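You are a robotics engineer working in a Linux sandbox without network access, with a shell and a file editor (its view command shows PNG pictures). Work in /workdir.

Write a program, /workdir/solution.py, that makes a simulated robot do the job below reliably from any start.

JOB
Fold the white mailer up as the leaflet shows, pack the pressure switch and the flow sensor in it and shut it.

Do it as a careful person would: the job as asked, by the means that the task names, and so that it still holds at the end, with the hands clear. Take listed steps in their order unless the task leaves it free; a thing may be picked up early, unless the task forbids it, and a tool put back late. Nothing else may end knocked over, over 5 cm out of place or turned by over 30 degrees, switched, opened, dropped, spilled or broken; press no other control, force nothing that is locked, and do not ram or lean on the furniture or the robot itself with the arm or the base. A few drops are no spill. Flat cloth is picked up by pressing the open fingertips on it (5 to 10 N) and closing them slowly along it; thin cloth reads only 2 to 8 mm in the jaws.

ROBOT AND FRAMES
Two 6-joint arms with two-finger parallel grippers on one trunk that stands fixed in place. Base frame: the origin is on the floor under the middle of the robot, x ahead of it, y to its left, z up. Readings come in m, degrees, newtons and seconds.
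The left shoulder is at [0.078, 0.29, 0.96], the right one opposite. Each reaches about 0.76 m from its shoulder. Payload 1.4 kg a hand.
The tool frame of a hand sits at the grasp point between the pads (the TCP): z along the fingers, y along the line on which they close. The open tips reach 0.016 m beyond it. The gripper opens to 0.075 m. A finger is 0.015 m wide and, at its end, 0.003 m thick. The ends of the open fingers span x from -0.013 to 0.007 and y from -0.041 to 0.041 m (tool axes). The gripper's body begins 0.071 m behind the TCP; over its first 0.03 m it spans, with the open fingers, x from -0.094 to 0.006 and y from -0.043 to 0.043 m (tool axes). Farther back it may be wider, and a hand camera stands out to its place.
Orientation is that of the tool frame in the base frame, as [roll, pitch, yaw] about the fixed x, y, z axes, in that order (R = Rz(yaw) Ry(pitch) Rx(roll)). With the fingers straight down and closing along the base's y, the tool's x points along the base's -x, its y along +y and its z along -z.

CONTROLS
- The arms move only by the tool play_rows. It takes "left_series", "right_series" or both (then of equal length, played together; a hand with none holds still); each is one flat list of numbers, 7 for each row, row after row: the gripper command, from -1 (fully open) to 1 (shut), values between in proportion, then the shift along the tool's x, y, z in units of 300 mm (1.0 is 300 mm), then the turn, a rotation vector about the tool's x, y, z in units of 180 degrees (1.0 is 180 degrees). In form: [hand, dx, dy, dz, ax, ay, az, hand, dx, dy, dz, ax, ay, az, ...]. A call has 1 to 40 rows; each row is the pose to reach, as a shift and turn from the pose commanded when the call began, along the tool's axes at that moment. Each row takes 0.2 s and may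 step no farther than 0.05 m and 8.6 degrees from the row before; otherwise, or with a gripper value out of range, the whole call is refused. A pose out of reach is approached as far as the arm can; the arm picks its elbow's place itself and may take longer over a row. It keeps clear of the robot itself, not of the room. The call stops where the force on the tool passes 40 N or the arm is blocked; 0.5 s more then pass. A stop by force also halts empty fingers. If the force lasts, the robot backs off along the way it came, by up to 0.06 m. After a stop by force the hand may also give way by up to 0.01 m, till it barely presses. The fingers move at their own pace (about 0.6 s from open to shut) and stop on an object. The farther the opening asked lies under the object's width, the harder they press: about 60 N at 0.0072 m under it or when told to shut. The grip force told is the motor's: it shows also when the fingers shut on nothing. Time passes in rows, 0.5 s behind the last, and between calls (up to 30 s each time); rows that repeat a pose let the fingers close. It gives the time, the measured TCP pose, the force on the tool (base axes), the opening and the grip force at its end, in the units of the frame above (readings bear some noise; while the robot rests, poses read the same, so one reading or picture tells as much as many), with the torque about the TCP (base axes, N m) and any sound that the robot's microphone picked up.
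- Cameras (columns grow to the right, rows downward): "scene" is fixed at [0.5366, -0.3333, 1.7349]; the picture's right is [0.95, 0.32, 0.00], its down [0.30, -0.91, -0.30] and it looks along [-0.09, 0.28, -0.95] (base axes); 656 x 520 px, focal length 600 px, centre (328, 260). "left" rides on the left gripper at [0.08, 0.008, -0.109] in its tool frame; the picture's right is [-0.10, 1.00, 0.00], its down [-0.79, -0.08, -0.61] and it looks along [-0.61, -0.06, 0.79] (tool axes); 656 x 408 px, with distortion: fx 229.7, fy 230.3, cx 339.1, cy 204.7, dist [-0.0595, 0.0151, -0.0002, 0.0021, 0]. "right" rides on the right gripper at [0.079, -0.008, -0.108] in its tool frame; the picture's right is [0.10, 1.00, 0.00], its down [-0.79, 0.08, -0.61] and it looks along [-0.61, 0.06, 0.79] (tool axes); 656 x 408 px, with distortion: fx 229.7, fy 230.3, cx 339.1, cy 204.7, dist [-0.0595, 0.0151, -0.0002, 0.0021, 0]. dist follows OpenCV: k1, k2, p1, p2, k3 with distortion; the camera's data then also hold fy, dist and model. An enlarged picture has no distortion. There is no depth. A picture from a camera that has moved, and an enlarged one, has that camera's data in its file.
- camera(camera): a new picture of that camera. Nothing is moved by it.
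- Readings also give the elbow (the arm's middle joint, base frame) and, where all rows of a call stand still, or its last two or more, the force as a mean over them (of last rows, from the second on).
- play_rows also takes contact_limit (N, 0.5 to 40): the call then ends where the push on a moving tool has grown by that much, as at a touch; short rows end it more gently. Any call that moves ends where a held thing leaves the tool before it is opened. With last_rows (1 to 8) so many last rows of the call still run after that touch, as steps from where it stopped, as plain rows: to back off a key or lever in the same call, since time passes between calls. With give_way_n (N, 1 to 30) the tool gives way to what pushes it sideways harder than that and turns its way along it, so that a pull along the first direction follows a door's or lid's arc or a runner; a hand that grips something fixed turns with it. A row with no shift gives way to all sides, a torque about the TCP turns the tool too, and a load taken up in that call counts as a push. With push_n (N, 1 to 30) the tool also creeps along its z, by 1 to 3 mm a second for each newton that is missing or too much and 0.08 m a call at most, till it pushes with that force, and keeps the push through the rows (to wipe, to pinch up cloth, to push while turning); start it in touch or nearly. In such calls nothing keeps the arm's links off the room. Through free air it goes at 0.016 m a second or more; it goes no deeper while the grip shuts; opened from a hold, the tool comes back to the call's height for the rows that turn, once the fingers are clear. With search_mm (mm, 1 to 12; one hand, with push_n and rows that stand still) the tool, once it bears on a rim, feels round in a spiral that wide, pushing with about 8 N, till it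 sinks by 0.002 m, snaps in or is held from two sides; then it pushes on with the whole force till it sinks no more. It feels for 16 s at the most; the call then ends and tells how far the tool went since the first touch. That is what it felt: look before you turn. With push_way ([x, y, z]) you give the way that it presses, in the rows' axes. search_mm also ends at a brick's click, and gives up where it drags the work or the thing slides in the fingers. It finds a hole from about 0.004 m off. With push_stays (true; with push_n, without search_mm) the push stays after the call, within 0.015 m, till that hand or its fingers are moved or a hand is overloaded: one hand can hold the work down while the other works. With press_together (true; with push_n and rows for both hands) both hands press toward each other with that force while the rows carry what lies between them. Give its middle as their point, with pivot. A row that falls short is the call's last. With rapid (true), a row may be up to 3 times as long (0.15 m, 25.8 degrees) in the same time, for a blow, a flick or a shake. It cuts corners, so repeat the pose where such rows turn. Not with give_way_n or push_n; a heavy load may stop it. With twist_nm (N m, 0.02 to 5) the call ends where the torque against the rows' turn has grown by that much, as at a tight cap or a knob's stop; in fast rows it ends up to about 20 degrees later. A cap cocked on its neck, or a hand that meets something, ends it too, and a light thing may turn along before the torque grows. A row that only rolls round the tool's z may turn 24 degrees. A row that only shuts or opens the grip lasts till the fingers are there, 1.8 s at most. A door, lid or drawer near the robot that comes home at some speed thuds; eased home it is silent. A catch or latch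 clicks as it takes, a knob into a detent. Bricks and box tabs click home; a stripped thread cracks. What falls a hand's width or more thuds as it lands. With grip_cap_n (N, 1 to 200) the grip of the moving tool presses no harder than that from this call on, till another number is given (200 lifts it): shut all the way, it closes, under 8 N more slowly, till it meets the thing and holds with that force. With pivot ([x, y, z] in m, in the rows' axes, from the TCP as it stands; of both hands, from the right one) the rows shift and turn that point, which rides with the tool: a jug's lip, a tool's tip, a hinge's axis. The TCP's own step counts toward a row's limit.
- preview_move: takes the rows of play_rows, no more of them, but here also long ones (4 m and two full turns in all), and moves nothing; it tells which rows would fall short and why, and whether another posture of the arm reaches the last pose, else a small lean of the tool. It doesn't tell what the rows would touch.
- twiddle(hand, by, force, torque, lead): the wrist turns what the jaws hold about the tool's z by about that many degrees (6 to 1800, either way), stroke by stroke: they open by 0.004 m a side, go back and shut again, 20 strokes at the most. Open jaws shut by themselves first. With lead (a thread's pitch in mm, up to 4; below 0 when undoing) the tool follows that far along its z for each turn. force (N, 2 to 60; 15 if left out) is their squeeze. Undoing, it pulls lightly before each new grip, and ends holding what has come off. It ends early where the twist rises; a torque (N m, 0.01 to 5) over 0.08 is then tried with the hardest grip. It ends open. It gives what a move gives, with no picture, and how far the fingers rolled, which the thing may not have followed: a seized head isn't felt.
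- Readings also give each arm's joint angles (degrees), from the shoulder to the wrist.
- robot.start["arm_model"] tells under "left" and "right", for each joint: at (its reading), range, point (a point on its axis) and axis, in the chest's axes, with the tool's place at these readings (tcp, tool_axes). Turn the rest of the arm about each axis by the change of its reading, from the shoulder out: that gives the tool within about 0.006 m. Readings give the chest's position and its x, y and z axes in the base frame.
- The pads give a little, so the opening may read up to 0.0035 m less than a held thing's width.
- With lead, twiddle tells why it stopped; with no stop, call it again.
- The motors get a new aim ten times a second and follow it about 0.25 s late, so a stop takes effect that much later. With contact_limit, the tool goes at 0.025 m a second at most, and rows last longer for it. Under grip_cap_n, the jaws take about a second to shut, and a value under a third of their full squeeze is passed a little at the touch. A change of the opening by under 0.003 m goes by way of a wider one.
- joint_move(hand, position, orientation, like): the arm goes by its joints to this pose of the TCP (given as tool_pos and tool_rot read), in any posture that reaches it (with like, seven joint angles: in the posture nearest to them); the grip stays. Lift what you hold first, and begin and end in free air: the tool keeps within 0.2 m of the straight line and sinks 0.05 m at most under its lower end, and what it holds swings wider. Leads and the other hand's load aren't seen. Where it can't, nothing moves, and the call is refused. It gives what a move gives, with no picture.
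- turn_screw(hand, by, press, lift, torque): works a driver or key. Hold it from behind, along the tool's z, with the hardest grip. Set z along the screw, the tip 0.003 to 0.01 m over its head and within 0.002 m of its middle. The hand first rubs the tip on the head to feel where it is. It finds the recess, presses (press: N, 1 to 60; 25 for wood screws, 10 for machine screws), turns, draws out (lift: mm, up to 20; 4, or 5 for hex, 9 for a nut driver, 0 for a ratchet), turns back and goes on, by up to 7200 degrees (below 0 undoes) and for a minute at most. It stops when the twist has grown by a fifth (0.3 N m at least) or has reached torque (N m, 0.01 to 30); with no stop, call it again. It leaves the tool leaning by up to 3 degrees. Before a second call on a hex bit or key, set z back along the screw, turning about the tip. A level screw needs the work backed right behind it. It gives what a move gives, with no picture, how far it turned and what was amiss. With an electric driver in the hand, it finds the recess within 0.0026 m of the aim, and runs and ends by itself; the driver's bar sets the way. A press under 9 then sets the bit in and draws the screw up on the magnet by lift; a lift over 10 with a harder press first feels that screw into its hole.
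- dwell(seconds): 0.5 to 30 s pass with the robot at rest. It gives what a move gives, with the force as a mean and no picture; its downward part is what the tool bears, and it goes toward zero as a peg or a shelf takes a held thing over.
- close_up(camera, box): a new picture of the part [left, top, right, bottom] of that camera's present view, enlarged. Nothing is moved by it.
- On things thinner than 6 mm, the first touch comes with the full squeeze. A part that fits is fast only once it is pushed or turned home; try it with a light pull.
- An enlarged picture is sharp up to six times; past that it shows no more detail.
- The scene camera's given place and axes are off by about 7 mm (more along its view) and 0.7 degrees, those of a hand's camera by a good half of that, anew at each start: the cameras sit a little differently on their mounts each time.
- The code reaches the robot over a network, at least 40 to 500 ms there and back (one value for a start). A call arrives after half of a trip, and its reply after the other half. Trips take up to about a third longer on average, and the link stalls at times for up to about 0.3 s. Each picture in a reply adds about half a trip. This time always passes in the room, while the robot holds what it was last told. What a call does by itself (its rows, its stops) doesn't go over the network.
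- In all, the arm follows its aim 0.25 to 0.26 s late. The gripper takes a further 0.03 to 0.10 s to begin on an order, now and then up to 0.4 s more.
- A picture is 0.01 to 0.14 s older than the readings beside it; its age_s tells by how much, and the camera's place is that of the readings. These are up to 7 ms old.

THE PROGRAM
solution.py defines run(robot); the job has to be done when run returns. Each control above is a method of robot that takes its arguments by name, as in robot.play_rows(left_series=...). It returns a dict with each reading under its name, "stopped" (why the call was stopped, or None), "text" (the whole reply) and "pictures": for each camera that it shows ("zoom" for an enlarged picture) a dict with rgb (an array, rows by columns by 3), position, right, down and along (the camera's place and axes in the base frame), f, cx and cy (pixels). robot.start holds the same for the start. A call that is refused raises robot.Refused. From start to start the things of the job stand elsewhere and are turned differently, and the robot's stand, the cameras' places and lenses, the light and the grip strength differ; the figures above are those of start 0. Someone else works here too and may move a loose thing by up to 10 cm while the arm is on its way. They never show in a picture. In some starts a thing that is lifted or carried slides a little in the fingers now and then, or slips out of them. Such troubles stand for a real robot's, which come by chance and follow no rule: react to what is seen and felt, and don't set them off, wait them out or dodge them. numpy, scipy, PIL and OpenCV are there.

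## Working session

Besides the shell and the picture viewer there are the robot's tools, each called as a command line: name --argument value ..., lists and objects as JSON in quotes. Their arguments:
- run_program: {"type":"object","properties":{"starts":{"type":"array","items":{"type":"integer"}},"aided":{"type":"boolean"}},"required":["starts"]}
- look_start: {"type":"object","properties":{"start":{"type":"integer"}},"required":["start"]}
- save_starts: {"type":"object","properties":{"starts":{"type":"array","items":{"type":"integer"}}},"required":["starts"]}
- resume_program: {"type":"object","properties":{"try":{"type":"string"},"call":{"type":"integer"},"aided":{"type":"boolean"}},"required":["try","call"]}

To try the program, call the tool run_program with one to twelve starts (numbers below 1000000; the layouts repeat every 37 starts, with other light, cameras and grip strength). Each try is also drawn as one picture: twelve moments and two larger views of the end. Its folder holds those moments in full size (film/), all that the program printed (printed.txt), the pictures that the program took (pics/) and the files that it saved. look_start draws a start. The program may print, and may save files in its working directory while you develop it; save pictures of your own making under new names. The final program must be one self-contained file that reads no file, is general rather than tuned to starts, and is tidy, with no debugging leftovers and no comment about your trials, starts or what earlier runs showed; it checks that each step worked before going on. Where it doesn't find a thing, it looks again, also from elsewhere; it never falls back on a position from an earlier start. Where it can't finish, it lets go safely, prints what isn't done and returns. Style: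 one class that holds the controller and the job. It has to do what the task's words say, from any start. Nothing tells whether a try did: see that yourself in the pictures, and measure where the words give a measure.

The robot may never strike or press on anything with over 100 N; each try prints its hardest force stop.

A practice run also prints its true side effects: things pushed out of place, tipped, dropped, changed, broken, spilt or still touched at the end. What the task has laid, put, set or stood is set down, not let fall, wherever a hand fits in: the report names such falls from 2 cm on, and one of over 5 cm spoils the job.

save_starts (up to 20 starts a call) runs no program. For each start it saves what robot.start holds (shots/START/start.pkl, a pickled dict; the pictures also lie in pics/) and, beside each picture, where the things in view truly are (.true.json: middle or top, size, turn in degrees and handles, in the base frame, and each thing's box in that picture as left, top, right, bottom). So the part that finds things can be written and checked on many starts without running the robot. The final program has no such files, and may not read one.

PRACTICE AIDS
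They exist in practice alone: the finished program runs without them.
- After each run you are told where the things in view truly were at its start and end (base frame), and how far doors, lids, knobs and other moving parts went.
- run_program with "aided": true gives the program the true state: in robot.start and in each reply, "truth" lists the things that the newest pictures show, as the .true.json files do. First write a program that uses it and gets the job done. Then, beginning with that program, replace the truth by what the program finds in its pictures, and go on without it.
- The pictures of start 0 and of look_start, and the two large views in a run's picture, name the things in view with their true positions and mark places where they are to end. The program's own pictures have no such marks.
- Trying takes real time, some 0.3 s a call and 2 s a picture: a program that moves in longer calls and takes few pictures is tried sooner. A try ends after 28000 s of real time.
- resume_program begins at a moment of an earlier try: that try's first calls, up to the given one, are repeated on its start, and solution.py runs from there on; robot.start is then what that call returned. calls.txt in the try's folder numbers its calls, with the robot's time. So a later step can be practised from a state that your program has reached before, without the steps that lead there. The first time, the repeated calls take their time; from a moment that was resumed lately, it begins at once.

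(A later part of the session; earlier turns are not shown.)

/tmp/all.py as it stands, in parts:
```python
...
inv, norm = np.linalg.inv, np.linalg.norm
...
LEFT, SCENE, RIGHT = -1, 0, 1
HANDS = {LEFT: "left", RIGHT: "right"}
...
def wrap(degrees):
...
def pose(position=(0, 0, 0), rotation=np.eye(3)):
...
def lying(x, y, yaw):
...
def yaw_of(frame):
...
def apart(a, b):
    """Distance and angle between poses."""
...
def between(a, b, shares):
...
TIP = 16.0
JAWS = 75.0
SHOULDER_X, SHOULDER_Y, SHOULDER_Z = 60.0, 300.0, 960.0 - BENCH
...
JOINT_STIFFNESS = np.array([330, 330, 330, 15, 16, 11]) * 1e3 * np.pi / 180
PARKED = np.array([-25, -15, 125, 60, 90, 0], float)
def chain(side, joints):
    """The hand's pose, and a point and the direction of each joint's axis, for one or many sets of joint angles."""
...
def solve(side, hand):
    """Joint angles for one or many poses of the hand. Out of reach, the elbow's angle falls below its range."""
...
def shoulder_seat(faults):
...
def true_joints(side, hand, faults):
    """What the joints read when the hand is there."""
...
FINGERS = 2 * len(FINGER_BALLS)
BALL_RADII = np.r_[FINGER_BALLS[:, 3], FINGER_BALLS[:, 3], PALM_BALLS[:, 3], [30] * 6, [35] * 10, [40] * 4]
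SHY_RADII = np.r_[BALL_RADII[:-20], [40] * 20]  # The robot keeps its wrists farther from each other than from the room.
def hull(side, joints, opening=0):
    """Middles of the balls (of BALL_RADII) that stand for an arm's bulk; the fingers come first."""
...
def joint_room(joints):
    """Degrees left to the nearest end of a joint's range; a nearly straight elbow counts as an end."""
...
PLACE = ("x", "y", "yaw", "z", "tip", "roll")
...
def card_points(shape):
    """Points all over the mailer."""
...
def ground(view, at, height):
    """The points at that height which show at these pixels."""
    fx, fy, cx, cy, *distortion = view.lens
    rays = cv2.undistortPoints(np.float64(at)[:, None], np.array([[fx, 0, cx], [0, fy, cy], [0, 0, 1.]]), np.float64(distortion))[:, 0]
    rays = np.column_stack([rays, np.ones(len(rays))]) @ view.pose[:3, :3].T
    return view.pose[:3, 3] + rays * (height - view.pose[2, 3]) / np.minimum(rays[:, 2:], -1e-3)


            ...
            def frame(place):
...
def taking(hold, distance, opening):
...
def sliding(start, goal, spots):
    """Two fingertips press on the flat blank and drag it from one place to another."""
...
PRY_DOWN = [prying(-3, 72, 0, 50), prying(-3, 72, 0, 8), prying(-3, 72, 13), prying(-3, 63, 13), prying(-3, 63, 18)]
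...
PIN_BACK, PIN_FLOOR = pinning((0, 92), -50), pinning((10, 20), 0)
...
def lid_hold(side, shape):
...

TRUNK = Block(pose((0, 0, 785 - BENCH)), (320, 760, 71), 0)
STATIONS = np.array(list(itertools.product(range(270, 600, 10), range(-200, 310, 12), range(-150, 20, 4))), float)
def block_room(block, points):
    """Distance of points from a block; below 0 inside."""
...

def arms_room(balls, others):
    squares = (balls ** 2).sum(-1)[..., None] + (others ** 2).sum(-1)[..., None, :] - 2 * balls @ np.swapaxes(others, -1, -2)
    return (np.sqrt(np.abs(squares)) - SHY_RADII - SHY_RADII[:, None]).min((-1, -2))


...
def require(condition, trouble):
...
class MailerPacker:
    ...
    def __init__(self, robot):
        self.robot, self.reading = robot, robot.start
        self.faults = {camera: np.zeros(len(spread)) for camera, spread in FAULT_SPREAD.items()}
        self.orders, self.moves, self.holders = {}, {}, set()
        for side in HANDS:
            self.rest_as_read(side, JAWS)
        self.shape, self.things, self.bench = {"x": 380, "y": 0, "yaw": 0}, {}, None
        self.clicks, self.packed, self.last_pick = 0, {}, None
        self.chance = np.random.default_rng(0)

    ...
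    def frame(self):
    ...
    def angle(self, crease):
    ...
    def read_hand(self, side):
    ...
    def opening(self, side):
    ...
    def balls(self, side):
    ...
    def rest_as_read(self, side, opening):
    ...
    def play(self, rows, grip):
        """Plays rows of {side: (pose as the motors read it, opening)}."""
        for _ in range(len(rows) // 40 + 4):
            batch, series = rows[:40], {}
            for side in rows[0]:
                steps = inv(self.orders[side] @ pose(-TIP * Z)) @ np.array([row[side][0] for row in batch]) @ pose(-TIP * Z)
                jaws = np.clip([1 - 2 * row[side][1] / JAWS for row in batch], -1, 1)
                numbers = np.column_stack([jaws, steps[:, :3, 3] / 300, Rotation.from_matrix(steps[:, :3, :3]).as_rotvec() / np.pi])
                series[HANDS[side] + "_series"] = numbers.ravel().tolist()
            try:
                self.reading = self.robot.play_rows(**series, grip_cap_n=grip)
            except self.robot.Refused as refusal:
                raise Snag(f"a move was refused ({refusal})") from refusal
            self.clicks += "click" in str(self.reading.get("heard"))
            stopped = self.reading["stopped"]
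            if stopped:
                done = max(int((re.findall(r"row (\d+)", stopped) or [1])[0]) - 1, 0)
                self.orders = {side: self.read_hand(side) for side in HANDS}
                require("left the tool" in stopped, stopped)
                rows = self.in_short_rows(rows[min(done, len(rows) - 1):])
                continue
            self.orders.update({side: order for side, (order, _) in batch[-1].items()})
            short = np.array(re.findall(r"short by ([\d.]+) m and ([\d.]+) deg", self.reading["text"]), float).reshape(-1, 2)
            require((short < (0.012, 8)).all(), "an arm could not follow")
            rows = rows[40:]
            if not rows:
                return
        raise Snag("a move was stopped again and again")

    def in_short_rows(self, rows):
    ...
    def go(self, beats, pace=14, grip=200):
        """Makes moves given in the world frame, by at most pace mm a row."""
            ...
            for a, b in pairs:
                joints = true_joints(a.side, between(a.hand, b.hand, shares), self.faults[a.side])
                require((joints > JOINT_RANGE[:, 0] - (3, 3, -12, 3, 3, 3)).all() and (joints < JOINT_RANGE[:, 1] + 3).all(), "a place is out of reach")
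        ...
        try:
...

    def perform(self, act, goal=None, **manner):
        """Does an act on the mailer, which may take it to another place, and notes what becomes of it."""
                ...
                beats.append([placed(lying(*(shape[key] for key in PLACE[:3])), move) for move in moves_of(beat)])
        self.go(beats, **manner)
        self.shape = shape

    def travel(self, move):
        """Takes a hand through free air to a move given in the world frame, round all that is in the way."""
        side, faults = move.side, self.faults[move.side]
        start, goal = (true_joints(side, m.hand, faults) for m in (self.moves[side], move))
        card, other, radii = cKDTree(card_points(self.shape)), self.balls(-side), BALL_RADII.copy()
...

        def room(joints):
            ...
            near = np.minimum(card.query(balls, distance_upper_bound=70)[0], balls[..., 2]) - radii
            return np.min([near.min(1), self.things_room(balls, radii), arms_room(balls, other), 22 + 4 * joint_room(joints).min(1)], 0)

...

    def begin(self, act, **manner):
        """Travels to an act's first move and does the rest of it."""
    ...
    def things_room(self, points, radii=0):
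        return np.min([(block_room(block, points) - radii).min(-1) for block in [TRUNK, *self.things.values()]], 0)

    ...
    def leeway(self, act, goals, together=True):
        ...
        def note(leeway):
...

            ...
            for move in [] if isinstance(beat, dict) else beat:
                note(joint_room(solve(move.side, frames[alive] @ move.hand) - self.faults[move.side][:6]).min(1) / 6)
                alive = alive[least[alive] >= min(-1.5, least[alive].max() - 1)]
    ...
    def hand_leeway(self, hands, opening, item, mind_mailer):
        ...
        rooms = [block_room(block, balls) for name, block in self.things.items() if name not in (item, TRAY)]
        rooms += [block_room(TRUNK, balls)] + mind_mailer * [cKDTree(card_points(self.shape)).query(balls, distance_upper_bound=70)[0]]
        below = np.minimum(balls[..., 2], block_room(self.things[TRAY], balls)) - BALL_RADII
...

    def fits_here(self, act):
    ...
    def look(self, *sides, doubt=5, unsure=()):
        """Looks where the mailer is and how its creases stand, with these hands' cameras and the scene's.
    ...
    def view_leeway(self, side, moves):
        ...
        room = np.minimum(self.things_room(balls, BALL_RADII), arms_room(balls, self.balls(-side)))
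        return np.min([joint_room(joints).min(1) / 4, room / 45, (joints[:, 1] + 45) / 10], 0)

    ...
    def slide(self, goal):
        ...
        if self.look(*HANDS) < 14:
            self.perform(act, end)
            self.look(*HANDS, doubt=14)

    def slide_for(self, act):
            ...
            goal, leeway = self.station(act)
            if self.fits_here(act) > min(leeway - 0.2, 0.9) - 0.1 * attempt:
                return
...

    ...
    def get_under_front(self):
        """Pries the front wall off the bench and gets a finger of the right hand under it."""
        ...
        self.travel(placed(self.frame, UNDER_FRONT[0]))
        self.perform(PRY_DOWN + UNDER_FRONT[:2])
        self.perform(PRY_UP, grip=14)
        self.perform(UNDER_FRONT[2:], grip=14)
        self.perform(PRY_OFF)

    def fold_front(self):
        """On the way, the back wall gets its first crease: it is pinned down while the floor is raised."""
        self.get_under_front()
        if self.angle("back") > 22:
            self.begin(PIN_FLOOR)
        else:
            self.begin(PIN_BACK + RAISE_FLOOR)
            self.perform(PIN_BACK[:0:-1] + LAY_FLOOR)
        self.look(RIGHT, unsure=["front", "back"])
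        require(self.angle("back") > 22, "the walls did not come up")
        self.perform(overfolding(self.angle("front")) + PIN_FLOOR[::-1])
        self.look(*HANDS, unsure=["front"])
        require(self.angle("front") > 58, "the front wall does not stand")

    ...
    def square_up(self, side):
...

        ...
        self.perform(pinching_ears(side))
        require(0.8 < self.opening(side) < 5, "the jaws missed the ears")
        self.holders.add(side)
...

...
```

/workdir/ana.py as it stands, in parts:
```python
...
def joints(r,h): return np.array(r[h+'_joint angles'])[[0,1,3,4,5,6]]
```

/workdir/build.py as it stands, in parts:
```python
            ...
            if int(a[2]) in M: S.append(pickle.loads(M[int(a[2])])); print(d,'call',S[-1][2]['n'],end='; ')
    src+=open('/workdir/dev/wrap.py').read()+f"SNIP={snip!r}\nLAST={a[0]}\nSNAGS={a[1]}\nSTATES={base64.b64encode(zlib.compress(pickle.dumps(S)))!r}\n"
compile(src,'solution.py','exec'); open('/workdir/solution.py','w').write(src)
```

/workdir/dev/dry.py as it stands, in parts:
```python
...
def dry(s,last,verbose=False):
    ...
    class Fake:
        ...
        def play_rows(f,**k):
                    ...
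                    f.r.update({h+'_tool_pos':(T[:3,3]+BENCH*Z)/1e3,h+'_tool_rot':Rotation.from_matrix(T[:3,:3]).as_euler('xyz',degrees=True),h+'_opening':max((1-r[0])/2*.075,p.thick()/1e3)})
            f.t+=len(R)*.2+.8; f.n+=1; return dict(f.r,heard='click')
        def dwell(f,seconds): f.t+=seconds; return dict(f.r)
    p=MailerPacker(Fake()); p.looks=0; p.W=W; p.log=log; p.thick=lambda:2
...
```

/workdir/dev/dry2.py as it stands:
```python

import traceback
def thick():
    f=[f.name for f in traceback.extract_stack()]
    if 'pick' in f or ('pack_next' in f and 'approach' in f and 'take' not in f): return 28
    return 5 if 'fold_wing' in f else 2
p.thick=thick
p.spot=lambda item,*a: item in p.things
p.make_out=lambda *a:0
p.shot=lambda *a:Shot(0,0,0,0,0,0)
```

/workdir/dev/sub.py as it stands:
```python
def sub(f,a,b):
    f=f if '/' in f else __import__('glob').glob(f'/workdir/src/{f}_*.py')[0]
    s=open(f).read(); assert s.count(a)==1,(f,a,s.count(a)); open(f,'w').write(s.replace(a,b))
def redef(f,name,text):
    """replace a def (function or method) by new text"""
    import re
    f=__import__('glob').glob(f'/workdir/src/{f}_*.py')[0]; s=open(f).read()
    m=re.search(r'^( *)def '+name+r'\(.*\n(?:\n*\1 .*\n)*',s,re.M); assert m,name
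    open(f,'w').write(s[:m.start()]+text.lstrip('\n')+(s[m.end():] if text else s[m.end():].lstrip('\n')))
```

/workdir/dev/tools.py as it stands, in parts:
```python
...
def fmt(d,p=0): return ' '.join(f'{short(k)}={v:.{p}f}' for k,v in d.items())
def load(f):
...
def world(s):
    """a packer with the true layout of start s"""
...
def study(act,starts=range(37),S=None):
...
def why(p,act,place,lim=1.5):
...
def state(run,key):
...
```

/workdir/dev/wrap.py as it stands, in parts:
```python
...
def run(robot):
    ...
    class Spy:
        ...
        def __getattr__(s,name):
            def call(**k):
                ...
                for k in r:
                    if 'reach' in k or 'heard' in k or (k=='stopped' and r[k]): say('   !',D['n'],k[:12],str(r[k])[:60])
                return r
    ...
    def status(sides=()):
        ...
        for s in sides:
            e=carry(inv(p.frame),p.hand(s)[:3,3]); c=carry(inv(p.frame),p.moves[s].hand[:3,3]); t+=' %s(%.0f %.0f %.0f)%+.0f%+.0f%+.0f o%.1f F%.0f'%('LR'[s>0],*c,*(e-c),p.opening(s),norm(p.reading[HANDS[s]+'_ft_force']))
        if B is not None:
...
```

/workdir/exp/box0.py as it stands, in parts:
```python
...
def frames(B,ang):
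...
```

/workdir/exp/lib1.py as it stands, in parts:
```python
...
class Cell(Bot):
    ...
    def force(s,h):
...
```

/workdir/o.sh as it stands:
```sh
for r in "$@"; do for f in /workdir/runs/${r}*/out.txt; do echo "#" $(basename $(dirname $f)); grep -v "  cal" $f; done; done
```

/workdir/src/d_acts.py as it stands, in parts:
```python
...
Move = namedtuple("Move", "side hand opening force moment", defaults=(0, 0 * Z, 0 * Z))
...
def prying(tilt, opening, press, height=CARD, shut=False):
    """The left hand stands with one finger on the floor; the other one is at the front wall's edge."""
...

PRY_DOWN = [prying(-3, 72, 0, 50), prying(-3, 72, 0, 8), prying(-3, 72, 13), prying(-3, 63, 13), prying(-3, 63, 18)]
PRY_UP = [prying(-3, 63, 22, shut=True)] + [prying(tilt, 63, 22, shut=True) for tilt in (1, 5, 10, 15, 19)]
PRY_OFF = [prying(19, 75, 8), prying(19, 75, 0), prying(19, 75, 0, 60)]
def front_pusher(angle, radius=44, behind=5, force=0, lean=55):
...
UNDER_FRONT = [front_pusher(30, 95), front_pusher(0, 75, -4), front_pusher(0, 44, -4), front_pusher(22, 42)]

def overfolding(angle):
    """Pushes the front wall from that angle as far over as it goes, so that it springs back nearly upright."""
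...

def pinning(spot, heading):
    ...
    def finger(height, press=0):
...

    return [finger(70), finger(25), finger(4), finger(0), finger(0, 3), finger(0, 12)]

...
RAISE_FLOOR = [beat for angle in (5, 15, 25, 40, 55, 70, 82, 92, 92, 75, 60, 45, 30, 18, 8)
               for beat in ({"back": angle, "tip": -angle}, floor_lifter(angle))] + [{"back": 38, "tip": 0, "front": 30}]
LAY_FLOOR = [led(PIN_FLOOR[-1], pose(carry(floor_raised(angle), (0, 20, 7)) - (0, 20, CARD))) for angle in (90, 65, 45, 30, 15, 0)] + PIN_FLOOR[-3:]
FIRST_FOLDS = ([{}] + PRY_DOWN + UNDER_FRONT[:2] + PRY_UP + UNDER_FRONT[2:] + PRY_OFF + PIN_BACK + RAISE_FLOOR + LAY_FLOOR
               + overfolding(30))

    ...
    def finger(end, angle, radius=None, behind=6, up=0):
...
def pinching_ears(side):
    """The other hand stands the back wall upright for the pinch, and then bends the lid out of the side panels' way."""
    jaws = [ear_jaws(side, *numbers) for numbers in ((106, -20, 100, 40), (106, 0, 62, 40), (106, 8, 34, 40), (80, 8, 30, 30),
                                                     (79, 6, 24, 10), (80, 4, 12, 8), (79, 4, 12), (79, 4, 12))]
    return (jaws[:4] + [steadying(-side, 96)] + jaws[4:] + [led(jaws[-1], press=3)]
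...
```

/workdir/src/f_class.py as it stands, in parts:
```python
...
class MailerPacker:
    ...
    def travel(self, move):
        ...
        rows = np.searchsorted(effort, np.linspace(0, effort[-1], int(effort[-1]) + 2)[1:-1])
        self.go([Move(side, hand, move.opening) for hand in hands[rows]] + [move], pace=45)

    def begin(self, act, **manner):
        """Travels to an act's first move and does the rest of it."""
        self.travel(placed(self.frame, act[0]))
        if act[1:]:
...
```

```bash
cd /workdir && sh o.sh 106 | cut -c1-200; python3 -c "
import pickle,collections,re
raw=pickle.load(open('runs/106_start1/raw.pkl','rb'))
C=collections.Counter((r[0],re.sub(r'[-\d.]+','#',r[3])[:150]) for r in raw)
for k,v in C.most_common(8): print(v,k)"
```

```text
# 106_start1
wiggle -1 [ -9.37  -5.5    7.85  -2.85  -5.1   -2.7  -30.72  13.   -15.4 ]
jm -1 [ 0.   -0.   -0.04  0.05  0.    0.  ] [0.  0.  0.2] 0.7999999999999972
wiggle -1 [-0.02  0.14 -0.22  0.05  0.04  0.06  0.8   0.32  0.48]
wiggle 1 [ 0.11 -0.    0.02  0.05 -0.12  0.04  0.    0.92 -0.12]
jm 1 [ 0.05  0.03 -0.04  0.01  0.01  0.05] [0.2 0.1 0.1] 0.7999999999999972
wiggle 1 [ 0.09  0.04 -0.02 -0.02  0.03  0.06  0.28  0.15 -0.02]
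time_s: 121.8
left_tool_pos: [0.2777, 0.3707, 0.9576]
left_tool_rot: [175.2, 9.3, -162.2]
left_ft_fo
   ! 61 every row is 
   ! 62 every row is 
   ! 63 every row is 
   ! 64 every row is 
   ! 67 every row is 
   ! 68 every row is 
   ! 69 every row is 
   ! 70 every row is 
   ! 71 every row is 
   ! 72 every row is 
   ! 73 every row is 
   ! 74 every row is 
   ! 75 every row is 
   ! 76 every row is 
   ! 77 every row is 
   ! 78 every row is 
   ! 79 every row is 
   ! 80 every row is 
   ! 81 every row is 
   ! 82 every row is 
   ! 83 every row is 
   ! 85 every row is 
   ! 86 every row is 
   ! 87 every row is 
   ! 88 every row is 
   ! 89 every row is 
   ! 90 every row is 
   ! 91 every row is 
   ! 92 every row is 
   ! 93 every row is 
   ! 94 every row is 
   ! 95 every row is 
   ! 96 every row is 
   ! 97 every row is 
   ! 98 every row is 
   ! 99 every row is 
   ! 100 every row is 
   ! 102 every row is 
   ! 103 every row is 
   ! 104 every row is 
   ! 105 every row is 
   ! 106 every row is 
   ! 107 every row is 
   ! 108 every row is 
   ! 109 every row is 
   ! 110 every row is 
   ! 111 every row is 
   ! 112 every row is 
   ! 113 every row is 
   ! 115 every row is 
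   ! 116 every row is 
   ! 117 every row is 
   ! 118 every row is 
   ! 119 every row is 
   ! 120 every row is 
   ! 121 every row is 
   ! 122 every row is 
   ! 123 every row is 
   ! 124 every row is 
   ! 125 every row is 
   ! 126 every row is 
   ! 128 every row is 
   ! 129 every row is 
   ! 130 every row is 
   ! 131 every row is 
   ! 132 every row is 
   ! 133 every row is 
   ! 134 every row is 
   ! 135 every row is 
   ! 137 every row is 
   ! 138 every row is 
   ! 139 every row is 
   ! 140 every row is 
   ! 141 every row is 
   ! 144 every row is 
   ! 145 every row is 
   ! 146 every row is 
   ! 147 every row is 
   ! 149 every row is 
   ! 150 every row is 
   ! 151 every row is 
   ! 152 every row is 
   ! 153 every row is 
   ! 154 every row is 
   ! 156 every row is 
   ! 157 every row is 
   ! 158 every row is 
   ! 160 every row is 
   ! 161 every row is 
   ! 162 every row is 
   ! 163 every row is 
   ! 164 every row is 
   ! 165 every row is 
   ! 166 every row is 
   ! 167 every row is 
   ! 168 every row is 
   ! 169 every row is 
   ! 170 every row is 
   ! 171 every row is 
   ! 172 every row is 
   ! 173 every row is 
   ! 174 every row is 
   ! 176 every row is 
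   ! 177 every row is 
   ! 178 every row is 
   ! 179 every row is 
   ! 180 every row is 
   ! 181 every row is 
   ! 182 every row is 
   ! 183 every row is 
   ! 184 every row is 
   ! 185 every row is 
   ! 186 every row is 
   ! 187 every row is 
   ! 189 every row is 
   ! 190 every row is 
   ! 191 every row is 
   ! 192 every row is 
   ! 193 every row is 
   ! 194 every row is 
   ! 195 every row is 
   ! 198 every row is 
   ! 199 every row is 
   ! 200 every row is 
   ! 202 every row is 
   ! 203 every row is 
   ! 204 every row is 
   ! 205 every row is 
   ! 206 every row is 
   ! 207 every row is 
   ! 208 every row is 
   ! 209 every row is 
   ! 211 every row is 
   ! 212 every row is 
   ! 214 every row is 
   ! 215 every row is 
   ! 218 every row is 
   ! 219 every row is 
   ! 222 every row is 
   ! 223 every row is 
   ! 224 every row is 
   ! 227 every row is 
   ! 228 every row is 
   ! 230 every row is 
   ! 231 every row is 
   ! 232 every row is 
   ! 233 every row is 
   ! 234 every row is 
   ! 236 every row is 
   ! 237 every row is 
   ! 238 every row is 
   ! 239 every row is 
   ! 240 every row is 
   ! 241 every row is 
   ! 242 every row is 
   ! 243 every row is 
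   ! 245 every row is 
   ! 246 every row is 
   ! 249 every row is 
   ! 253 every row is 
   ! 254 every row is 
   ! 255 every row is 
   ! 256 every row is 
   ! 257 every row is 
   ! 258 every row is 
   ! 259 every row is 
   ! 260 every row is 
   ! 261 every row is 
   ! 262 every row is 
   ! 264 every row is 
   ! 265 every row is 
   ! 266 every row is 
   ! 267 every row is 
   ! 268 every row is 
   ! 270 every row is 
   ! 271 every row is 
   ! 272 every row is 
   ! 273 every row is 
   ! 274 every row is 
   ! 275 every row is 
   ! 277 every row is 
   ! 278 every row is 
   ! 280 every row is 
   ! 283 every row is 
   ! 284 every row is 
   ! 285 every row is 
   ! 286 every row is 
   ! 287 every row is 
   ! 288 every row is 
   ! 289 every row is 
   ! 290 every row is 
   ! 291 every row is 
   ! 292 every row is 
   ! 294 every row is 
   ! 295 every row is 
   ! 296 every row is 
   ! 297 every row is 
   ! 298 every row is 
   ! 299 every row is 
   ! 300 every row is 
   ! 301 every row is 
   ! 302 every row is 
   ! 303 every row is 
   ! 304 every row is 
   ! 305 every row is 
   ! 306 every row is 
   ! 307 every row is 
   ! 308 every row is 
   ! 309 every row is 
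   ! 312 every row is 
   ! 313 every row is 
   ! 314 every row is 
   ! 315 every row is 
   ! 316 every row is 
   ! 317 every row is 
   ! 318 every row is 
   ! 319 every row is 
   ! 320 every row is 
   ! 323 every row is 
   ! 324 every row is 
   ! 325 every row is 
   ! 327 every row is 
   ! 328 every row is 
   ! 330 every row is 
   ! 331 every row is 
   ! 332 every row is 
   ! 334 every row is 
   ! 336 every row is 
   ! 337 every row is 
   ! 338 every row is 
   ! 339 every row is 
   ! 340 every row is 
   ! 342 every row is 
   ! 343 every row is 
   ! 344 every row is 
   ! 345 every row is 
   ! 346 every row is 
   ! 348 every row is 
   ! 350 every row is 
   ! 351 every row is 
   ! 352 every row is 
   ! 353 every row is 
   ! 354 every row is 
   ! 355 every row is 
   ! 356 every row is 
   ! 357 every row is 
   ! 358 every row is 
   ! 359 every row is 
   ! 360 every row is 
   ! 363 every row is 
   ! 364 every row is 
   ! 365 every row is 
   ! 366 every row is 
   ! 368 every row is 
   ! 369 every row is 
   ! 370 every row is 
   ! 371 every row is 
   ! 372 every row is 
   ! 373 every row is 
   ! 375 every row is 
   ! 376 every row is 
   ! 377 every row is 
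   ! 378 every row is 
   ! 380 every row is 
   ! 381 every row is 
   ! 382 every row is 
   ! 384 every row is 
   ! 385 every row is 
   ! 386 every row is 
   ! 387 every row is 
   ! 388 every row is 
   ! 389 every row is 
   ! 391 every row is 
   ! 392 every row is 
   ! 393 every row is 
   ! 394 every row is 
   ! 396 every row is 
   ! 398 every row is 
   ! 399 every row is 
   ! 401 every row is 
   ! 402 every row is 
   ! 403 every row is 
   ! 404 every row is 
   ! 405 every row is 
   ! 406 every row is 
   ! 407 every row is 
   ! 408 every row is 
   ! 409 every row is 
   ! 411 every row is 
   ! 412 every row is 
   ! 413 every row is 
   ! 415 every row is 
   ! 416 every row is 
   ! 418 every row is 
   ! 419 every row is 
   ! 420 every row is 
   ! 421 every row is 
   ! 422 every row is 
   ! 424 every row is 
   ! 426 every row is 
   ! 427 every row is 
   ! 428 every row is 
   ! 429 every row is 
   ! 430 every row is 
   ! 431 every row is 
   ! 432 every row is 
   ! 433 every row is 
   ! 434 every row is 
   ! 435 every row is 
   ! 436 every row is 
   ! 437 every row is 
   ! 438 every row is 
   ! 439 every row is 
   ! 440 every row is 
   ! 441 every row is 
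   ! 442 every row is 
   ! 443 every row is 
   ! 444 every row is 
   ! 445 every row is 
   ! 446 every row is 
   ! 447 every row is 
   ! 448 every row is 
   ! 449 every row is 
   ! 450 every row is 
   ! 454 every row is 
   ! 456 every row is 
   ! 457 every row is 
   ! 459 every row is 
   ! 460 every row is 
   ! 461 every row is 
== end t=176 cpu=2
218 (-1, 'every row is in reach')
112 (1, 'every row is in reach')
36 (-1, "left hand would fall short: row # (row #: the arm would meet the robot's body; short by # m and # degrees; no clear posture reaches the last pose from")
27 (1, "right hand would fall short: row # (row #: the arm would meet the robot's body; short by # m and # degrees; no clear posture reaches the last pose fro")
5 (-1, 'left hand would fall short: row # (row #: the arm would meet the other arm; short by # m and # degrees; no clear posture reaches the last pose from he')
1 (-1, "left hand would fall short: row # (row #: the arm would meet the robot's body; short by # m and # degrees; another posture of the arm reaches the last")
1 (1, 'right hand would fall short: row # (row #: the arm would meet the other arm; short by # m and # degrees; no clear posture reaches the last pose from h')
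```

```bash
cd /workdir && sed -i "s/if 'reach' in k or/if ('reach' in k and 'every' not in k) or/" dev/wrap.py && cat > /tmp/a.py <<'E'
exec(open('/workdir/dev/tools.py').read())
raw=pickle.load(open('/workdir/runs/106_start1/raw.pkl','rb'))
free=[];hit=[]
for s,O,G,t in raw:
    f=1
    if 'short' in t:
        if 'body' not in t: continue
        d,a=map(float,re.findall(r"short by ([\d.]+) m and ([\d.]+) deg",t)[0]); D,A=apart(O,G); f=1-d*1e3/D
        q=solve(s,between(O,G,[f])[0]@pose(TIP*Z)); hit.append((s,q,hull(s,q),f,1-a/A))
    else: free.append((s,hull(s,solve(s,between(O,G,np.linspace(0,f,12))@pose(TIP*Z)))))
F=np.vstack([b for s,b in free]); pickle.dump((F,hit),open('/tmp/body.pkl','wb'))
print('free: trunk room',(block_room(TRUNK,F)-BALL_RADII).min())
T=cKDTree(F[:,:-12].reshape(-1,3))
for s,q,B,f,g in hit:
    tr=(block_room(TRUNK,B)-BALL_RADII); post=norm(B[:,:2],axis=1)-BALL_RADII
    hand,P,_=chain(s,q); up=np.linspace(P[1],P[2],20); u=(norm(B[:-12,None]-up,axis=2).min(1)-BALL_RADII[:-12]); base=np.linspace(P[0]-110*Z,P[0],10); b=(norm(B[:-12,None]-base,axis=2).min(1)-BALL_RADII[:-12])
    print(s,q.round(0),'%.2f %.2f'%(f,g),'trunk %.0f@%d post %.0f@%d z%.0f upper %.0f@%d base %.0f@%d'%(tr.min(),tr.argmin(),post.min(),post.argmin(),B[post.argmin(),2],u.min(),u.argmin(),b.min(),b.argmin())) if s<0 else 0
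print(len(BALL_RADII),FINGERS)
E
python3 /tmp/a.py
```

```text
free: trunk room 0.7345526981585735
-1 [ 10. -31. 133.  64. 130.  16.] 0.61 0.61 trunk 123@0 post 269@79 z334 upper 41@62 base 69@62
-1 [ -7.   3. 136.  77.  42.   1.] 0.88 0.88 trunk 88@0 post 239@0 z210 upper 41@62 base 112@50
-1 [ 32. -57. 146.  34. 111.  11.] 0.74 0.74 trunk 119@62 post 244@69 z430 upper 47@62 base 65@62
-1 [ 71.  27. 129.  77. 131.  64.] 0.87 0.88 trunk 5@65 post 106@69 z256 upper 93@62 base 108@62
-1 [ 21. -49. 153.  63.  86. -89.] 0.84 0.84 trunk 33@0 post 241@26 z230 upper 45@36 base 65@36
-1 [ 59. -15. 156.   3.  78. -21.] 0.70 0.69 trunk 6@2 post 137@26 z219 upper 117@62 base 116@62
-1 [ 31.   6. 153. -21.  83.  45.] 0.83 0.82 trunk 5@62 post 192@62 z134 upper 131@70 base 166@70
-1 [ 30. -15. 145.  68.  94. -31.] 0.74 0.73 trunk 14@0 post 238@26 z200 upper 49@46 base 69@0
-1 [ 60.  -5. 149.  62. 125. -11.] 0.79 0.80 trunk 26@26 post 156@69 z321 upper 30@62 base 70@62
-1 [ 28. -16. 145.  68.  82. -44.] 0.73 0.73 trunk 10@0 post 221@26 z219 upper 49@46 base 66@0
-1 [ 32.   0. 146.  49.  55.  64.] 0.82 0.82 trunk 6@0 post 147@0 z129 upper 118@50 base 132@45
-1 [ 64.   6. 128.  42.  72.  87.] 0.85 0.84 trunk 5@0 post 32@62 z280 upper 196@70 base 233@40
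-1 [ 12.  10. 145.  40.  43.  33.] 0.79 0.78 trunk 3@0 post 205@0 z121 upper 91@62 base 117@62
-1 [ 33. -32. 144.  70.  97. -18.] 0.87 0.87 trunk 38@0 post 235@69 z408 upper 34@62 base 70@46
-1 [ -3. -50. 144.  80. 124. -74.] 0.93 0.93 trunk 120@23 post 256@79 z306 upper 48@26 base 64@26
-1 [ 37. -27. 155.  23. 115.  11.] 0.60 0.62 trunk 44@62 post 225@69 z350 upper 49@62 base 56@62
-1 [ -2.  16. 136.  63. 118. -39.] 0.74 0.75 trunk 21@1 post 283@79 z347 upper 108@46 base 124@46
-1 [ 27.  35. 142.  50. 131. -42.] 0.98 0.97 trunk 4@26 post 255@79 z328 upper 114@62 base 108@36
-1 [ -4.  24. 143.  61. 140. -34.] 0.85 0.86 trunk 8@26 post 294@79 z340 upper 91@62 base 110@46
-1 [-20. -43. 163.  33.  26. -33.] 0.82 0.81 trunk 17@62 post 222@82 z413 upper 55@62 base 35@62
-1 [ 71.  14. 140.  -1. 120. -41.] 0.96 0.96 trunk 4@26 post 107@69 z281 upper 169@69 base 192@62
-1 [ 51.  12. 143.  52. 126. -64.] 0.76 0.76 trunk 3@26 post 189@69 z281 upper 122@41 base 129@31
-1 [-12.   7. 149.  45. 130. -49.] 0.96 0.96 trunk 25@31 post 281@79 z351 upper 110@46 base 118@46
-1 [ 21. -35. 135.  60.  86.  -7.] 0.72 0.73 trunk 91@0 post 261@69 z452 upper 40@62 base 67@62
-1 [ 21.  20. 136.  59.  49.  18.] 0.72 0.72 trunk 6@7 post 178@0 z130 upper 73@62 base 121@62
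-1 [ 69.  17. 142.  74. 124. -15.] 0.88 0.88 trunk 4@23 post 114@69 z266 upper 48@62 base 80@46
-1 [  4. -56. 141.  44.  68. -12.] 0.74 0.73 trunk 133@62 post 264@69 z447 upper 42@62 base 56@62
-1 [  7. -32. 148.  75. 121. -27.] 0.80 0.80 trunk 67@0 post 266@79 z332 upper 40@46 base 54@46
-1 [ 11. -50. 144.  39. 120.  22.] 0.62 0.61 trunk 115@62 post 263@69 z432 upper 54@62 base 72@62
-1 [ 45. -12. 155.   1. 114.  31.] 0.67 0.69 trunk 1@62 post 191@62 z137 upper 123@69 base 137@62
-1 [ 33.  24. 123.  72. 101.  22.] 0.76 0.76 trunk 7@0 post 227@62 z266 upper 78@62 base 119@0
-1 [-18.  -1. 148.  60.  72.  70.] 0.91 0.92 trunk 0@0 post 274@82 z484 upper 77@45 base 89@40
-1 [ -7.  26. 126.  76. 100.  30.] 0.73 0.73 trunk 6@0 post 298@79 z338 upper 80@62 base 86@0
-1 [ 71.  18. 125. -12. 119.  13.] 0.66 0.65 trunk -3@62 post 111@69 z312 upper 201@69 base 277@69
-1 [  4.   3. 135.  66. 105.  17.] 0.62 0.62 trunk 10@0 post 270@79 z352 upper 40@62 base 79@62
-1 [-11. -57. 153.  56.  91. -39.] 0.89 0.89 trunk 43@0 post 243@80 z317 upper 48@46 base 68@46
-1 [ 11.   8. 148.  67. 119. -44.] 0.90 0.90 trunk 3@23 post 269@79 z351 upper 57@46 base 71@41
83 26
```

```bash
cd /workdir && cat > /tmp/a.py <<'E'
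exec(open('/workdir/dev/sub.py').read())
sub('e','''def arms_room(balls, others):''','''def body_room(points):
    """Distance of points from the robot's trunk, its post and its shoulders."""
    shoulder = np.abs(points) - (SHOULDER_X, SHOULDER_Y, 0)
    shoulder[..., 2] -= np.clip(shoulder[..., 2], 110, SHOULDER_Z)
    return np.min([block_room(TRUNK, points), norm(points[..., :2], axis=-1) - 34, norm(shoulder, axis=-1) - 70], 0)


def own_room(balls):
    """Room between a hand and its own upper arm."""
    upper_arm = np.linspace(2 * balls[..., -4, :] - balls[..., -1, :], balls[..., -1, :], 9)
    return (norm(balls[..., :-20, :] - upper_arm[..., None, :], axis=-1) - BALL_RADII[:-20] - 48).min((0, -1))


def arms_room(balls, others):''')
exec(open('/workdir/dev/tools.py').read())
F,hit=pickle.load(open('/tmp/body.pkl','rb')); H=np.array([h[2] for h in hit])
f=lambda B:np.minimum((body_room(B[:,:-4])-BALL_RADII[:-4]).min(1),own_room(B))
print(np.sort(f(H)).round(0)); print(np.sort(f(F))[:20].round(0))
for h in hit:
    if f(h[2][None])[0]>10:
        k=(block_room(TRUNK,h[2])-BALL_RADII).argmin(); print(h[0],h[1].round(0),k,h[2][k].round(0))
print((body_room(F[:,-4:])-40).min(), own_room(hull(-1,PARKED)), (body_room(hull(-1,PARKED))-BALL_RADII).min())
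E
python3 /tmp/a.py
```

```text
[-35. -21. -18. -16. -14. -14. -14. -14. -13. -10.  -8.  -7.  -7.  -6.  -6.  -6.  -5.  -5.  -5.  -5.  -5.  -5.  -4.  -3.  -3.  -2.  -2.  -2.  -1.   0.   0.   0.   0.   1.   1.   1.   2.   2.   2.   2.   3.   3.   3.
   4.   4.   4.   4.   4.   4.   4.   5.   5.   6.   6.   6.   6.   7.   7.   7.   8.   9.  21.  25.  30.]
[-47. -43. -38. -32. -30. -28. -26. -21. -19. -17. -15. -13. -11. -11. -11.  -9.  -8.  -6.  -6.  -4.]
-1 [ -2.  16. 136.  63. 118. -39.] 1 [170. 404. 133.]
-1 [-12.   7. 149.  45. 130. -49.] 31 [193. 356. 134.]
1 [ 95.  -7.  68. -24. 159. -35.] 79 [  60. -296.  351.]
-71.63473751113753 27.39066828465458 18.286536479315316
```

```bash
cd /workdir && cat > /tmp/a.py <<'E'
exec(open('/workdir/dev/tools.py').read())
p=state('102_start9','c185'); print(fmt(p.shape))
act=taking(lid_hold(RIGHT,p.shape),75,38); print(p.fits_here(act)); why(p,act,p.place)
for m in act[:2]: print(true_joints(1,p.frame@m.hand,p.faults[1]))
print(true_joints(1,p.moves[1].hand,p.faults[1]))
p=state('102_start9',2)
def K(m,F):
    q=solve(m.side,F@m.hand); h,P,A=chain(m.side,q); J=np.cross(A,h[:3,3]-P); C=J.T@(J/(JOINT_STIFFNESS*180/np.pi)[:,None]); return inv(C)[2].round(1)
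F=lying(370,40,-30)
print(K(PIN_FLOOR[-1],F),K(PIN_BACK[-1],F),K(PRY_DOWN[-1],F))
for pl in ((260,92,-82),(362,2,-73),(368,94,47),(450,100,-60)):
    a=sliding(np.array(pl,float),np.array(pl)+1.,((-55,130),(170,0)))[5]; print([K(m,lying(*pl)) for m in a])
E
python3 /tmp/a.py
```

```text
x=415 y=126 yaw=-97 z=0 back=62 tip=0 front=67 lid=1 beR=73 feR=69 outR=40 topR=5 inR=5 beL=92 feL=104 outL=38 topL=5 inL=5
0.6089201044737328
[414.5 125.9 -97.4] {'Rj3-': (-4.2, 0)}
[ 17.1  77.7  -1.4  78.7  28.9 -42.6]
[ 23.8  73.4  32.1  54.5  30.7 -30.3]
[ 16.9  75.9  17.4  76.7  29.1 -42.5]
[-1.2  0.8  3.4] [-0.1  0.8  2. ] [ 0.1 -0.1  1.6]
[array([ 0.1, -0. ,  2.1]), array([0.1, 0.1, 2.4])]
[array([-0.2,  0.1,  1.6]), array([-0. , -0. ,  1.9])]
[array([ 0.5, -0.4,  2.9]), array([-0.6, -0.7,  1.1])]
[array([-0.4,  0.1,  1.6]), array([-0.6, -0.3,  1.5])]
```

```bash
cd /workdir && cat > /tmp/a.py <<'E'
exec(open('/workdir/dev/sub.py').read())
redef('e','body_room','''def body_room(points):
    """Distance of points from the robot's trunk and its post."""
    return np.minimum(block_room(TRUNK, points), norm(points[..., :2], axis=-1) - 34)
''')
redef('e','own_room','''def own_room(balls):
    """Room between a hand and its own upper arm and shoulder."""
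    shoulder = 2 * balls[..., -4, :] - balls[..., -1, :]
    spine = np.concatenate([np.linspace(shoulder, balls[..., -1, :], 8), np.linspace(shoulder, shoulder - 110 * Z, 4)])
    return (norm(balls[..., :-20, :] - spine[..., None, :], axis=-1) - BALL_RADII[:-20] - 50).min((0, -1))
''')
sub('e','(320, 760, 71)','(330, 820, 75)')
sub('f','''        return np.min([(block_room(block, points) - radii).min(-1) for block in [TRUNK, *self.things.values()]], 0)''',
'''        return (np.min([body_room(points)] + [block_room(block, points) + 3 for block in self.things.values()], 0) - radii).min(-1)''')
sub('f','rooms += [block_room(TRUNK, balls)]','rooms += [body_room(balls)]')
sub('f','''arms_room(balls, other), 22 + 4 * joint_room(joints).min(1)], 0)''','''arms_room(balls, other), own_room(balls),
                           22 + 4 * joint_room(joints).min(1)], 0)''')
sub('f','(joints[:, 1] + 45) / 10], 0)','own_room(balls) / 35], 0)')
sub('f','''                note(joint_room(solve(move.side, frames[alive] @ move.hand) - self.faults[move.side][:6]).min(1) / 6)''',
'''                faults = self.faults[move.side]
                note(joint_room(solve(move.side, inv(shoulder_seat(faults)) @ frames[alive] @ move.hand) - faults[:6]).min(1) / 6)''')
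sub('f','''        self.orders, self.moves, self.holders = {}, {}, set()
        for side in HANDS:
            self.rest_as_read(side, JAWS)
''','''        self.orders = {side: self.read_hand(side) for side in HANDS}
        self.moves = {side: Move(side, self.hand(side), JAWS) for side in HANDS}
        self.adrift, self.holders, self.lift = set(HANDS), set(), dict.fromkeys(HANDS, 0)
''')
redef('f','rest_as_read','''    def rest_as_read(self, side):
        """Rows count from the last pose ordered, which is not known after a stop; this orders the pose that the hand has got to."""
        hand, self.orders[side] = HANDS[side], self.read_hand(side)
        self.adrift.add(side)
        with contextlib.suppress(self.robot.Refused):
            self.reading = self.robot.joint_move(hand=hand, position=self.reading[hand + "_tool_pos"],
                                                 orientation=self.reading[hand + "_tool_rot"], like=self.reading[hand + "_joint angles"])
            if not self.reading["stopped"]:
                self.adrift.remove(side)
''')
sub('f','''            stopped = self.reading["stopped"]
            if stopped:
                done = max(int((re.findall(r"row (\\d+)", stopped) or [1])[0]) - 1, 0)
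                self.orders = {side: self.read_hand(side) for side in HANDS}
                require("left the tool" in stopped, stopped)
                rows = self.in_short_rows(rows[min(done, len(rows) - 1):])
                continue
            self.orders.update({side: order for side, (order, _) in batch[-1].items()})
            short = np.array(re.findall(r"short by ([\\d.]+) m and ([\\d.]+) deg", self.reading["text"]), float).reshape(-1, 2)
            require((short < (0.012, 8)).all(), "an arm could not follow")
            rows = rows[40:]
            if not rows:
''','''            stopped, short = self.reading["stopped"] or "", re.findall(r"short by ([\\d.]+) m and ([\\d.]+) deg", self.reading["text"])
            harmless = not stopped or "left the tool" in stopped
            self.orders.update({side: order for side, (order, _) in batch[-1].items()})
            for side in (batch[0] if harmless else HANDS) if stopped or short else []:
                self.rest_as_read(side)
            require(harmless, stopped)
            require(all(float(way) < 0.012 and float(angle) < 8 for way, angle in short), "an arm could not follow")
            done = np.clip(int((re.findall(r"row (\\d+)", stopped) or [1])[0]), 1, len(batch)) - 1 if stopped else len(batch)
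            rows = self.in_short_rows(rows[done:])
            if not rows:
''')
sub('f','true_joints(a.side, between(a.hand, b.hand, shares), self.faults[a.side])','true_joints(a.side, pose(self.lift[a.side] * Z) @ between(a.hand, b.hand, shares), self.faults[a.side])')
sub('f','''    def perform(self, act, goal=None, **manner):''','''    def bear(self, beats):
        """Makes moves that press on the bench, where the arms are stiff: after each, the force read corrects the hand's height."""
        done = 0
        for count, beat in enumerate(beats, 1):
            pressing = [move for move in beat if move.force[2] < -10]
            if pressing or count == len(beats):
                self.go(beats[done:count])
                done = count
            for move in pressing:
                excess = self.reading[HANDS[move.side] + "_ft_force"][2] + move.force[2] - 2
                self.lift[move.side] = np.clip(self.lift[move.side] + excess / 4, -5, 8)

    def perform(self, act, goal=None, feel=False, **manner):''')
sub('f','''        self.go(beats, **manner)
        self.shape = shape''','''        (self.bear if feel else self.go)(beats, **manner)
        self.shape = shape''')
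sub('f','''        side, faults = move.side, self.faults[move.side]
''','''        side, faults, self.lift[move.side] = move.side, self.faults[move.side], 0
''')
sub('g','self.perform(act, end)','self.perform(act, end, feel=True)')
sub('g','min(leeway - 0.2, 0.9) - 0.1 * attempt','min(leeway - 0.15, 1) - 0.06 * attempt')
sub('g','''        self.perform(PRY_DOWN + UNDER_FRONT[:2])
        self.perform(PRY_UP, grip=14)
        self.perform(UNDER_FRONT[2:], grip=14)
        self.perform(PRY_OFF)
''','''        self.perform(PRY_DOWN + UNDER_FRONT[:2], feel=True)
        self.perform(PRY_UP, grip=14)
        lifted = self.opening(LEFT) > 52 or self.angle("front") > 7
        if lifted:
            self.perform(UNDER_FRONT[2:], grip=14)
        self.perform(PRY_OFF)
        require(lifted, "the finger slipped off the front wall's edge")
''')
sub('g','''        self.get_under_front()
        if self.angle("back") > 22:
            self.begin(PIN_FLOOR)
        else:
            self.begin(PIN_BACK + RAISE_FLOOR)
            self.perform(PIN_BACK[:0:-1] + LAY_FLOOR)
        self.look(RIGHT, unsure=["front", "back"])
        require(self.angle("back") > 22, "the walls did not come up")
        self.perform(overfolding(self.angle("front")) + PIN_FLOOR[::-1])
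''','''        if self.angle("front") > 62 and self.angle("back") > 22:
            return
        self.get_under_front()
        if self.angle("back") > 22:
            self.begin(PIN_FLOOR, feel=True)
        else:
            self.begin(PIN_BACK + RAISE_FLOOR, feel=True)
            self.perform(PIN_BACK[-3:0:-1] + LAY_FLOOR, feel=True)
        self.look(RIGHT, unsure=["back"])
        require(self.angle("back") > 22, "the back wall did not come up")
        self.perform(OVERFOLD + PIN_FLOOR[-3::-1])
''')
sub('d','prying(-3, 63, 13), prying(-3, 63, 18)]','prying(-3, 63, 13), prying(-3, 63, 18), prying(-3, 63, 18)]')
redef('d','overfolding','''OVERFOLD = ([front_pusher(a, force=np.interp(a, (30, 55, 85), (0, 2, 3))) for a in np.linspace(30, 144, 9)]
            + [front_pusher(a) for a in (120, 100, 80, 60)] + [front_pusher(60, 80, 15), {"front": 71}])
''')
sub('d','finger(0, 3), finger(0, 12)]','finger(0, 3)] + [finger(0, 12)] * 3')
sub('d','+ PIN_FLOOR[-3:]','+ PIN_FLOOR[-5:]')
sub('d','''FIRST_FOLDS = ([{}] + PRY_DOWN + UNDER_FRONT[:2] + PRY_UP + UNDER_FRONT[2:] + PRY_OFF + PIN_BACK + RAISE_FLOOR + LAY_FLOOR
               + overfolding(30))''','''FIRST_FOLDS = [{}] + PRY_DOWN + UNDER_FRONT[:2] + PRY_UP + UNDER_FRONT[2:] + PRY_OFF + PIN_BACK + RAISE_FLOOR + LAY_FLOOR + OVERFOLD''')
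sub('d','''(106, 0, 62, 40), (106, 8, 34, 40), (80, 8, 30, 30),
                                                     (79, 6, 24, 10), (80, 4, 12, 8), (79, 4, 12), (79, 4, 12))]''','''(106, 6, 62, 40), (106, 18, 34, 40), (80, 18, 30, 30),
                                                     (79, 16, 24, 10), (80, 11, 14, 8), (79, 11, 14), (79, 11, 14))]''')
sub('g','require(0.8 < self.opening(side) < 5, "the jaws missed the ears")','require(1.55 < self.opening(side) < 5, "the jaws missed the back ear")')
exec(open('/workdir/dev/tools.py').read())
p=state('102_start33',2)
for pl in ((370,16,-22),(360,40,-22),(370,28,-26)): why(p,FIRST_FOLDS,np.array(pl,float),1.6)
study(FIRST_FOLDS)
E
python3 /tmp/a.py; grep -n "OVERFOLD = " -B4 -A4 src/d_acts.py
```

```text
[370.  16. -22.] {'card': (0.8, 32), 'arms': (0.7, 7), 'Rtray': (0.5, 15)}
[360.  40. -22.] {'card': (0.1, 52), 'arms': (0.7, 7), 'Rtray': (0.5, 15)}
[370.  28. -26.] {'card': (0.7, 0), 'arms': (0.7, 7), 'Rtray': (0.9, 15)}
0:0.5/0@390,64,6  1:0.5/0@370,-8,-34  2:0.5/0@400,88,-2  3:0.5/0@400,16,-14  4:0.1/0@350,148,-26  5:0.5/0@400,40,-30  6:0.5/0@400,16,-18  7:0.5/0@370,16,-34  8:0.5/0@400,64,-30  9:0.5/0@380,148,-26  10:0.5/0@410,52,-10  11:0.5/0@380,64,-18  12:0.5/0@410,196,-30  13:0.5/0@410,136,-30  14:0.5/0@390,-8,-34  15:0.5/0@400,-8,-30  16:0.5/0@400,124,-6  17:-0.1/0@380,64,-26  18:0.5/0@380,52,-6  19:0.5/0@360,-32,-34  20:0.5/0@430,124,-30  21:0.5/0@390,112,-2  22:0.5/0@390,64,-26  23:0.5/0@400,160,-10  24:0.5/0@400,-56,-42  25:-0.1/0@380,76,-6  26:0.5/0@400,-32,-34  27:0.5/0@370,220,-34  28:0.4/0@370,88,-6  29:0.5/0@390,-32,-30  30:0.5/0@390,148,-30  31:0.5/0@410,28,-34  32:0.5/0@380,124,2  33:0.5/0@380,100,2  34:0.5/0@410,136,-14  35:0.5/0@400,148,-34  36:0.5/0@410,52,-10
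102-
103-UNDER_FRONT = [front_pusher(30, 95), front_pusher(0, 75, -4), front_pusher(0, 44, -4), front_pusher(22, 42)]
104-
105-
106:OVERFOLD = ([front_pusher(a, force=np.interp(a, (30, 55, 85), (0, 2, 3))) for a in np.linspace(30, 144, 9)]
107-            + [front_pusher(a) for a in (120, 100, 80, 60)] + [front_pusher(60, 80, 15), {"front": 71}])
108-
109-
110-def pinning(spot, heading):
```

```bash
cd /workdir && cat > /tmp/a.py <<'E'
exec(open('/workdir/dev/tools.py').read())
p=world(5); F=lying(400,40,-30); A={}
for i,b in enumerate(FIRST_FOLDS):
    if isinstance(b,dict): continue
    A[b.side]=hull(b.side,solve(b.side,F@b.hand),b.opening)
    if len(A)==2:
        D=norm(A[-1][:,None]-A[1],axis=2)-SHY_RADII-SHY_RADII[:,None]
        if D.min()<20: print(i,round(D.min()),np.unravel_index(D.argmin(),D.shape),end='; ')
E
python3 /tmp/a.py | sed 's/np.int64//g'
```

```text
7 11 ((22), (0)); 
```

```bash
cd /workdir && cat > /tmp/a.py <<'E'
exec(open('/workdir/dev/sub.py').read())
sub('d','''front_pusher(30, 95), front_pusher(0, 75, -4), front_pusher(0, 44, -4), front_pusher(22, 42)]


''','''front_pusher(18, 88), front_pusher(0, 72, -4), front_pusher(0, 44, -4), front_pusher(22, 42)]
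''')
exec(open('/workdir/dev/tools.py').read())
study(FIRST_FOLDS)
for s,pl in ((4,(350,148,-26)),(17,(380,64,-26)),(25,(380,76,-6))):
    p=world(s); why(p,FIRST_FOLDS,np.array(pl,float),1.); print({k:(B.frame[:2,3].round(0),round(yaw_of(B.frame))) for k,B in p.things.items()}, {k:block_room(B,card_points(dict(zip(PLACE,pl)))).min().round() for k,B in p.things.items()})
E
python3 /tmp/a.py | sed 's/np.int64//g;s/np.float64//g;s/array//g'
```

```text
0:1.5/18@370,28,-34  1:1.2/1@370,-8,-34  2:1.8/23@400,88,-2  3:1.8/56@400,16,-14  4:0.2/0@350,148,-34  5:1.8/168@400,40,-30  6:1.8/63@400,16,-18  7:1.8/39@390,40,2  8:1.8/226@400,64,-30  9:1.6/3@380,148,-26  10:1.8/202@410,52,-10  11:0.6/0@380,64,-18  12:1.8/297@410,196,-30  13:1.8/349@410,136,-30  14:1.8/169@390,-8,-34  15:1.8/185@400,-8,-34  16:1.8/33@400,124,-6  17:-0.1/0@350,100,-26  18:1.3/2@380,28,-2  19:1.1/1@380,100,2  20:1.8/396@430,124,-30  21:1.8/10@390,112,-2  22:1.8/41@390,64,-26  23:1.8/40@400,160,-10  24:1.8/49@410,-44,-42  25:-0.1/0@380,76,-6  26:1.8/127@400,-32,-34  27:1.4/7@370,220,-30  28:0.4/0@370,52,-6  29:1.8/123@390,-32,-30  30:1.8/99@390,148,-34  31:1.8/325@410,28,-34  32:0.2/0@380,112,-2  33:0.6/0@380,100,6  34:1.8/172@410,136,-14  35:1.8/173@400,148,-34  36:1.8/175@410,52,-10
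[350. 148. -26.] {'card': (-0.4, 52)}
{'leaflet': (([633., 471.]), -48), 'tray': (([533., -58.]), 54), 'pressure switch': (([509., -93.]), -32), 'flow sensor': (([562., -21.]), -42)} {'leaflet': (11.0), 'tray': (4.0), 'pressure switch': (88.0), 'flow sensor': (45.0)}
[380.  64. -26.] {'card': (-0.3, 58), 'Rflow sensor': (-0.5, 15)}
{'leaflet': (([642., 417.]), -55), 'tray': (([500., -70.]), -50), 'pressure switch': (([505., -68.]), 139), 'flow sensor': (([ 441., -131.]), 129)} {'leaflet': (7.0), 'tray': (-4.0), 'pressure switch': (2.0), 'flow sensor': (31.0)}
[380.  76.  -6.] {'card': (0.1, 58), 'Rtray': (-0.7, 15), 'Rflow sensor': (-0.8, 15)}
{'leaflet': (([577., 469.]), -43), 'tray': (([531., -78.]), -17), 'pressure switch': (([573., -92.]), 77), 'flow sensor': (([487., -65.]), 67)} {'leaflet': (24.0), 'tray': (-2.0), 'pressure switch': (72.0), 'flow sensor': (6.0)}
```

```bash
cd /workdir && cat > /tmp/a.py <<'E'
exec(open('/workdir/dev/sub.py').read())
sub('f','''        self.go([Move(side, hand, move.opening) for hand in hands[rows]] + [move], pace=45)
''','''        self.go([Move(side, hand, move.opening) for hand in hands[rows]] + [move], pace=45)
        if side in self.adrift:
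            self.rest_as_read(side)
            self.go([move])
''')
t=open('/workdir/dev/dry.py').read().replace("        def dwell(","        def joint_move(f,**k): return dict(f.r)\n        def dwell(").replace("f.t+=len(R)*.2+.8;","f.r.update({h+'_ft_force':[0,0,15] for h in HANDS.values()}); f.t+=len(R)*.2+.8;"); open('/workdir/dev/dry.py','w').write(t)
t=open('/workdir/dev/wrap.py').read().replace("norm(p.reading[HANDS[s]+'_ft_force']))","norm(p.reading[HANDS[s]+'_ft_force']))+(' ^%.1f'%p.lift[s])*bool(p.lift[s])"); open('/workdir/dev/wrap.py','w').write(t)
E
python3 /tmp/a.py; python3 dev/dry.py 13 17 25 | cut -c1-900; python3 build.py 13 2
```

```text
25 -0.5@380,76,-6 s s s s |1 SNAG the finger slipped off the front wall's edge ['fold_front', 'get_under_front'] t=108 n=75 pics=26 cpu=30
17 -0.4@350,100,-26 s lack7:__init__/__init__/slide_for s s s s s |1 SNAG the finger slipped off the front wall's edge ['fold_front', 'get_under_front'] t=146 n=105 pics=38 cpu=40
```

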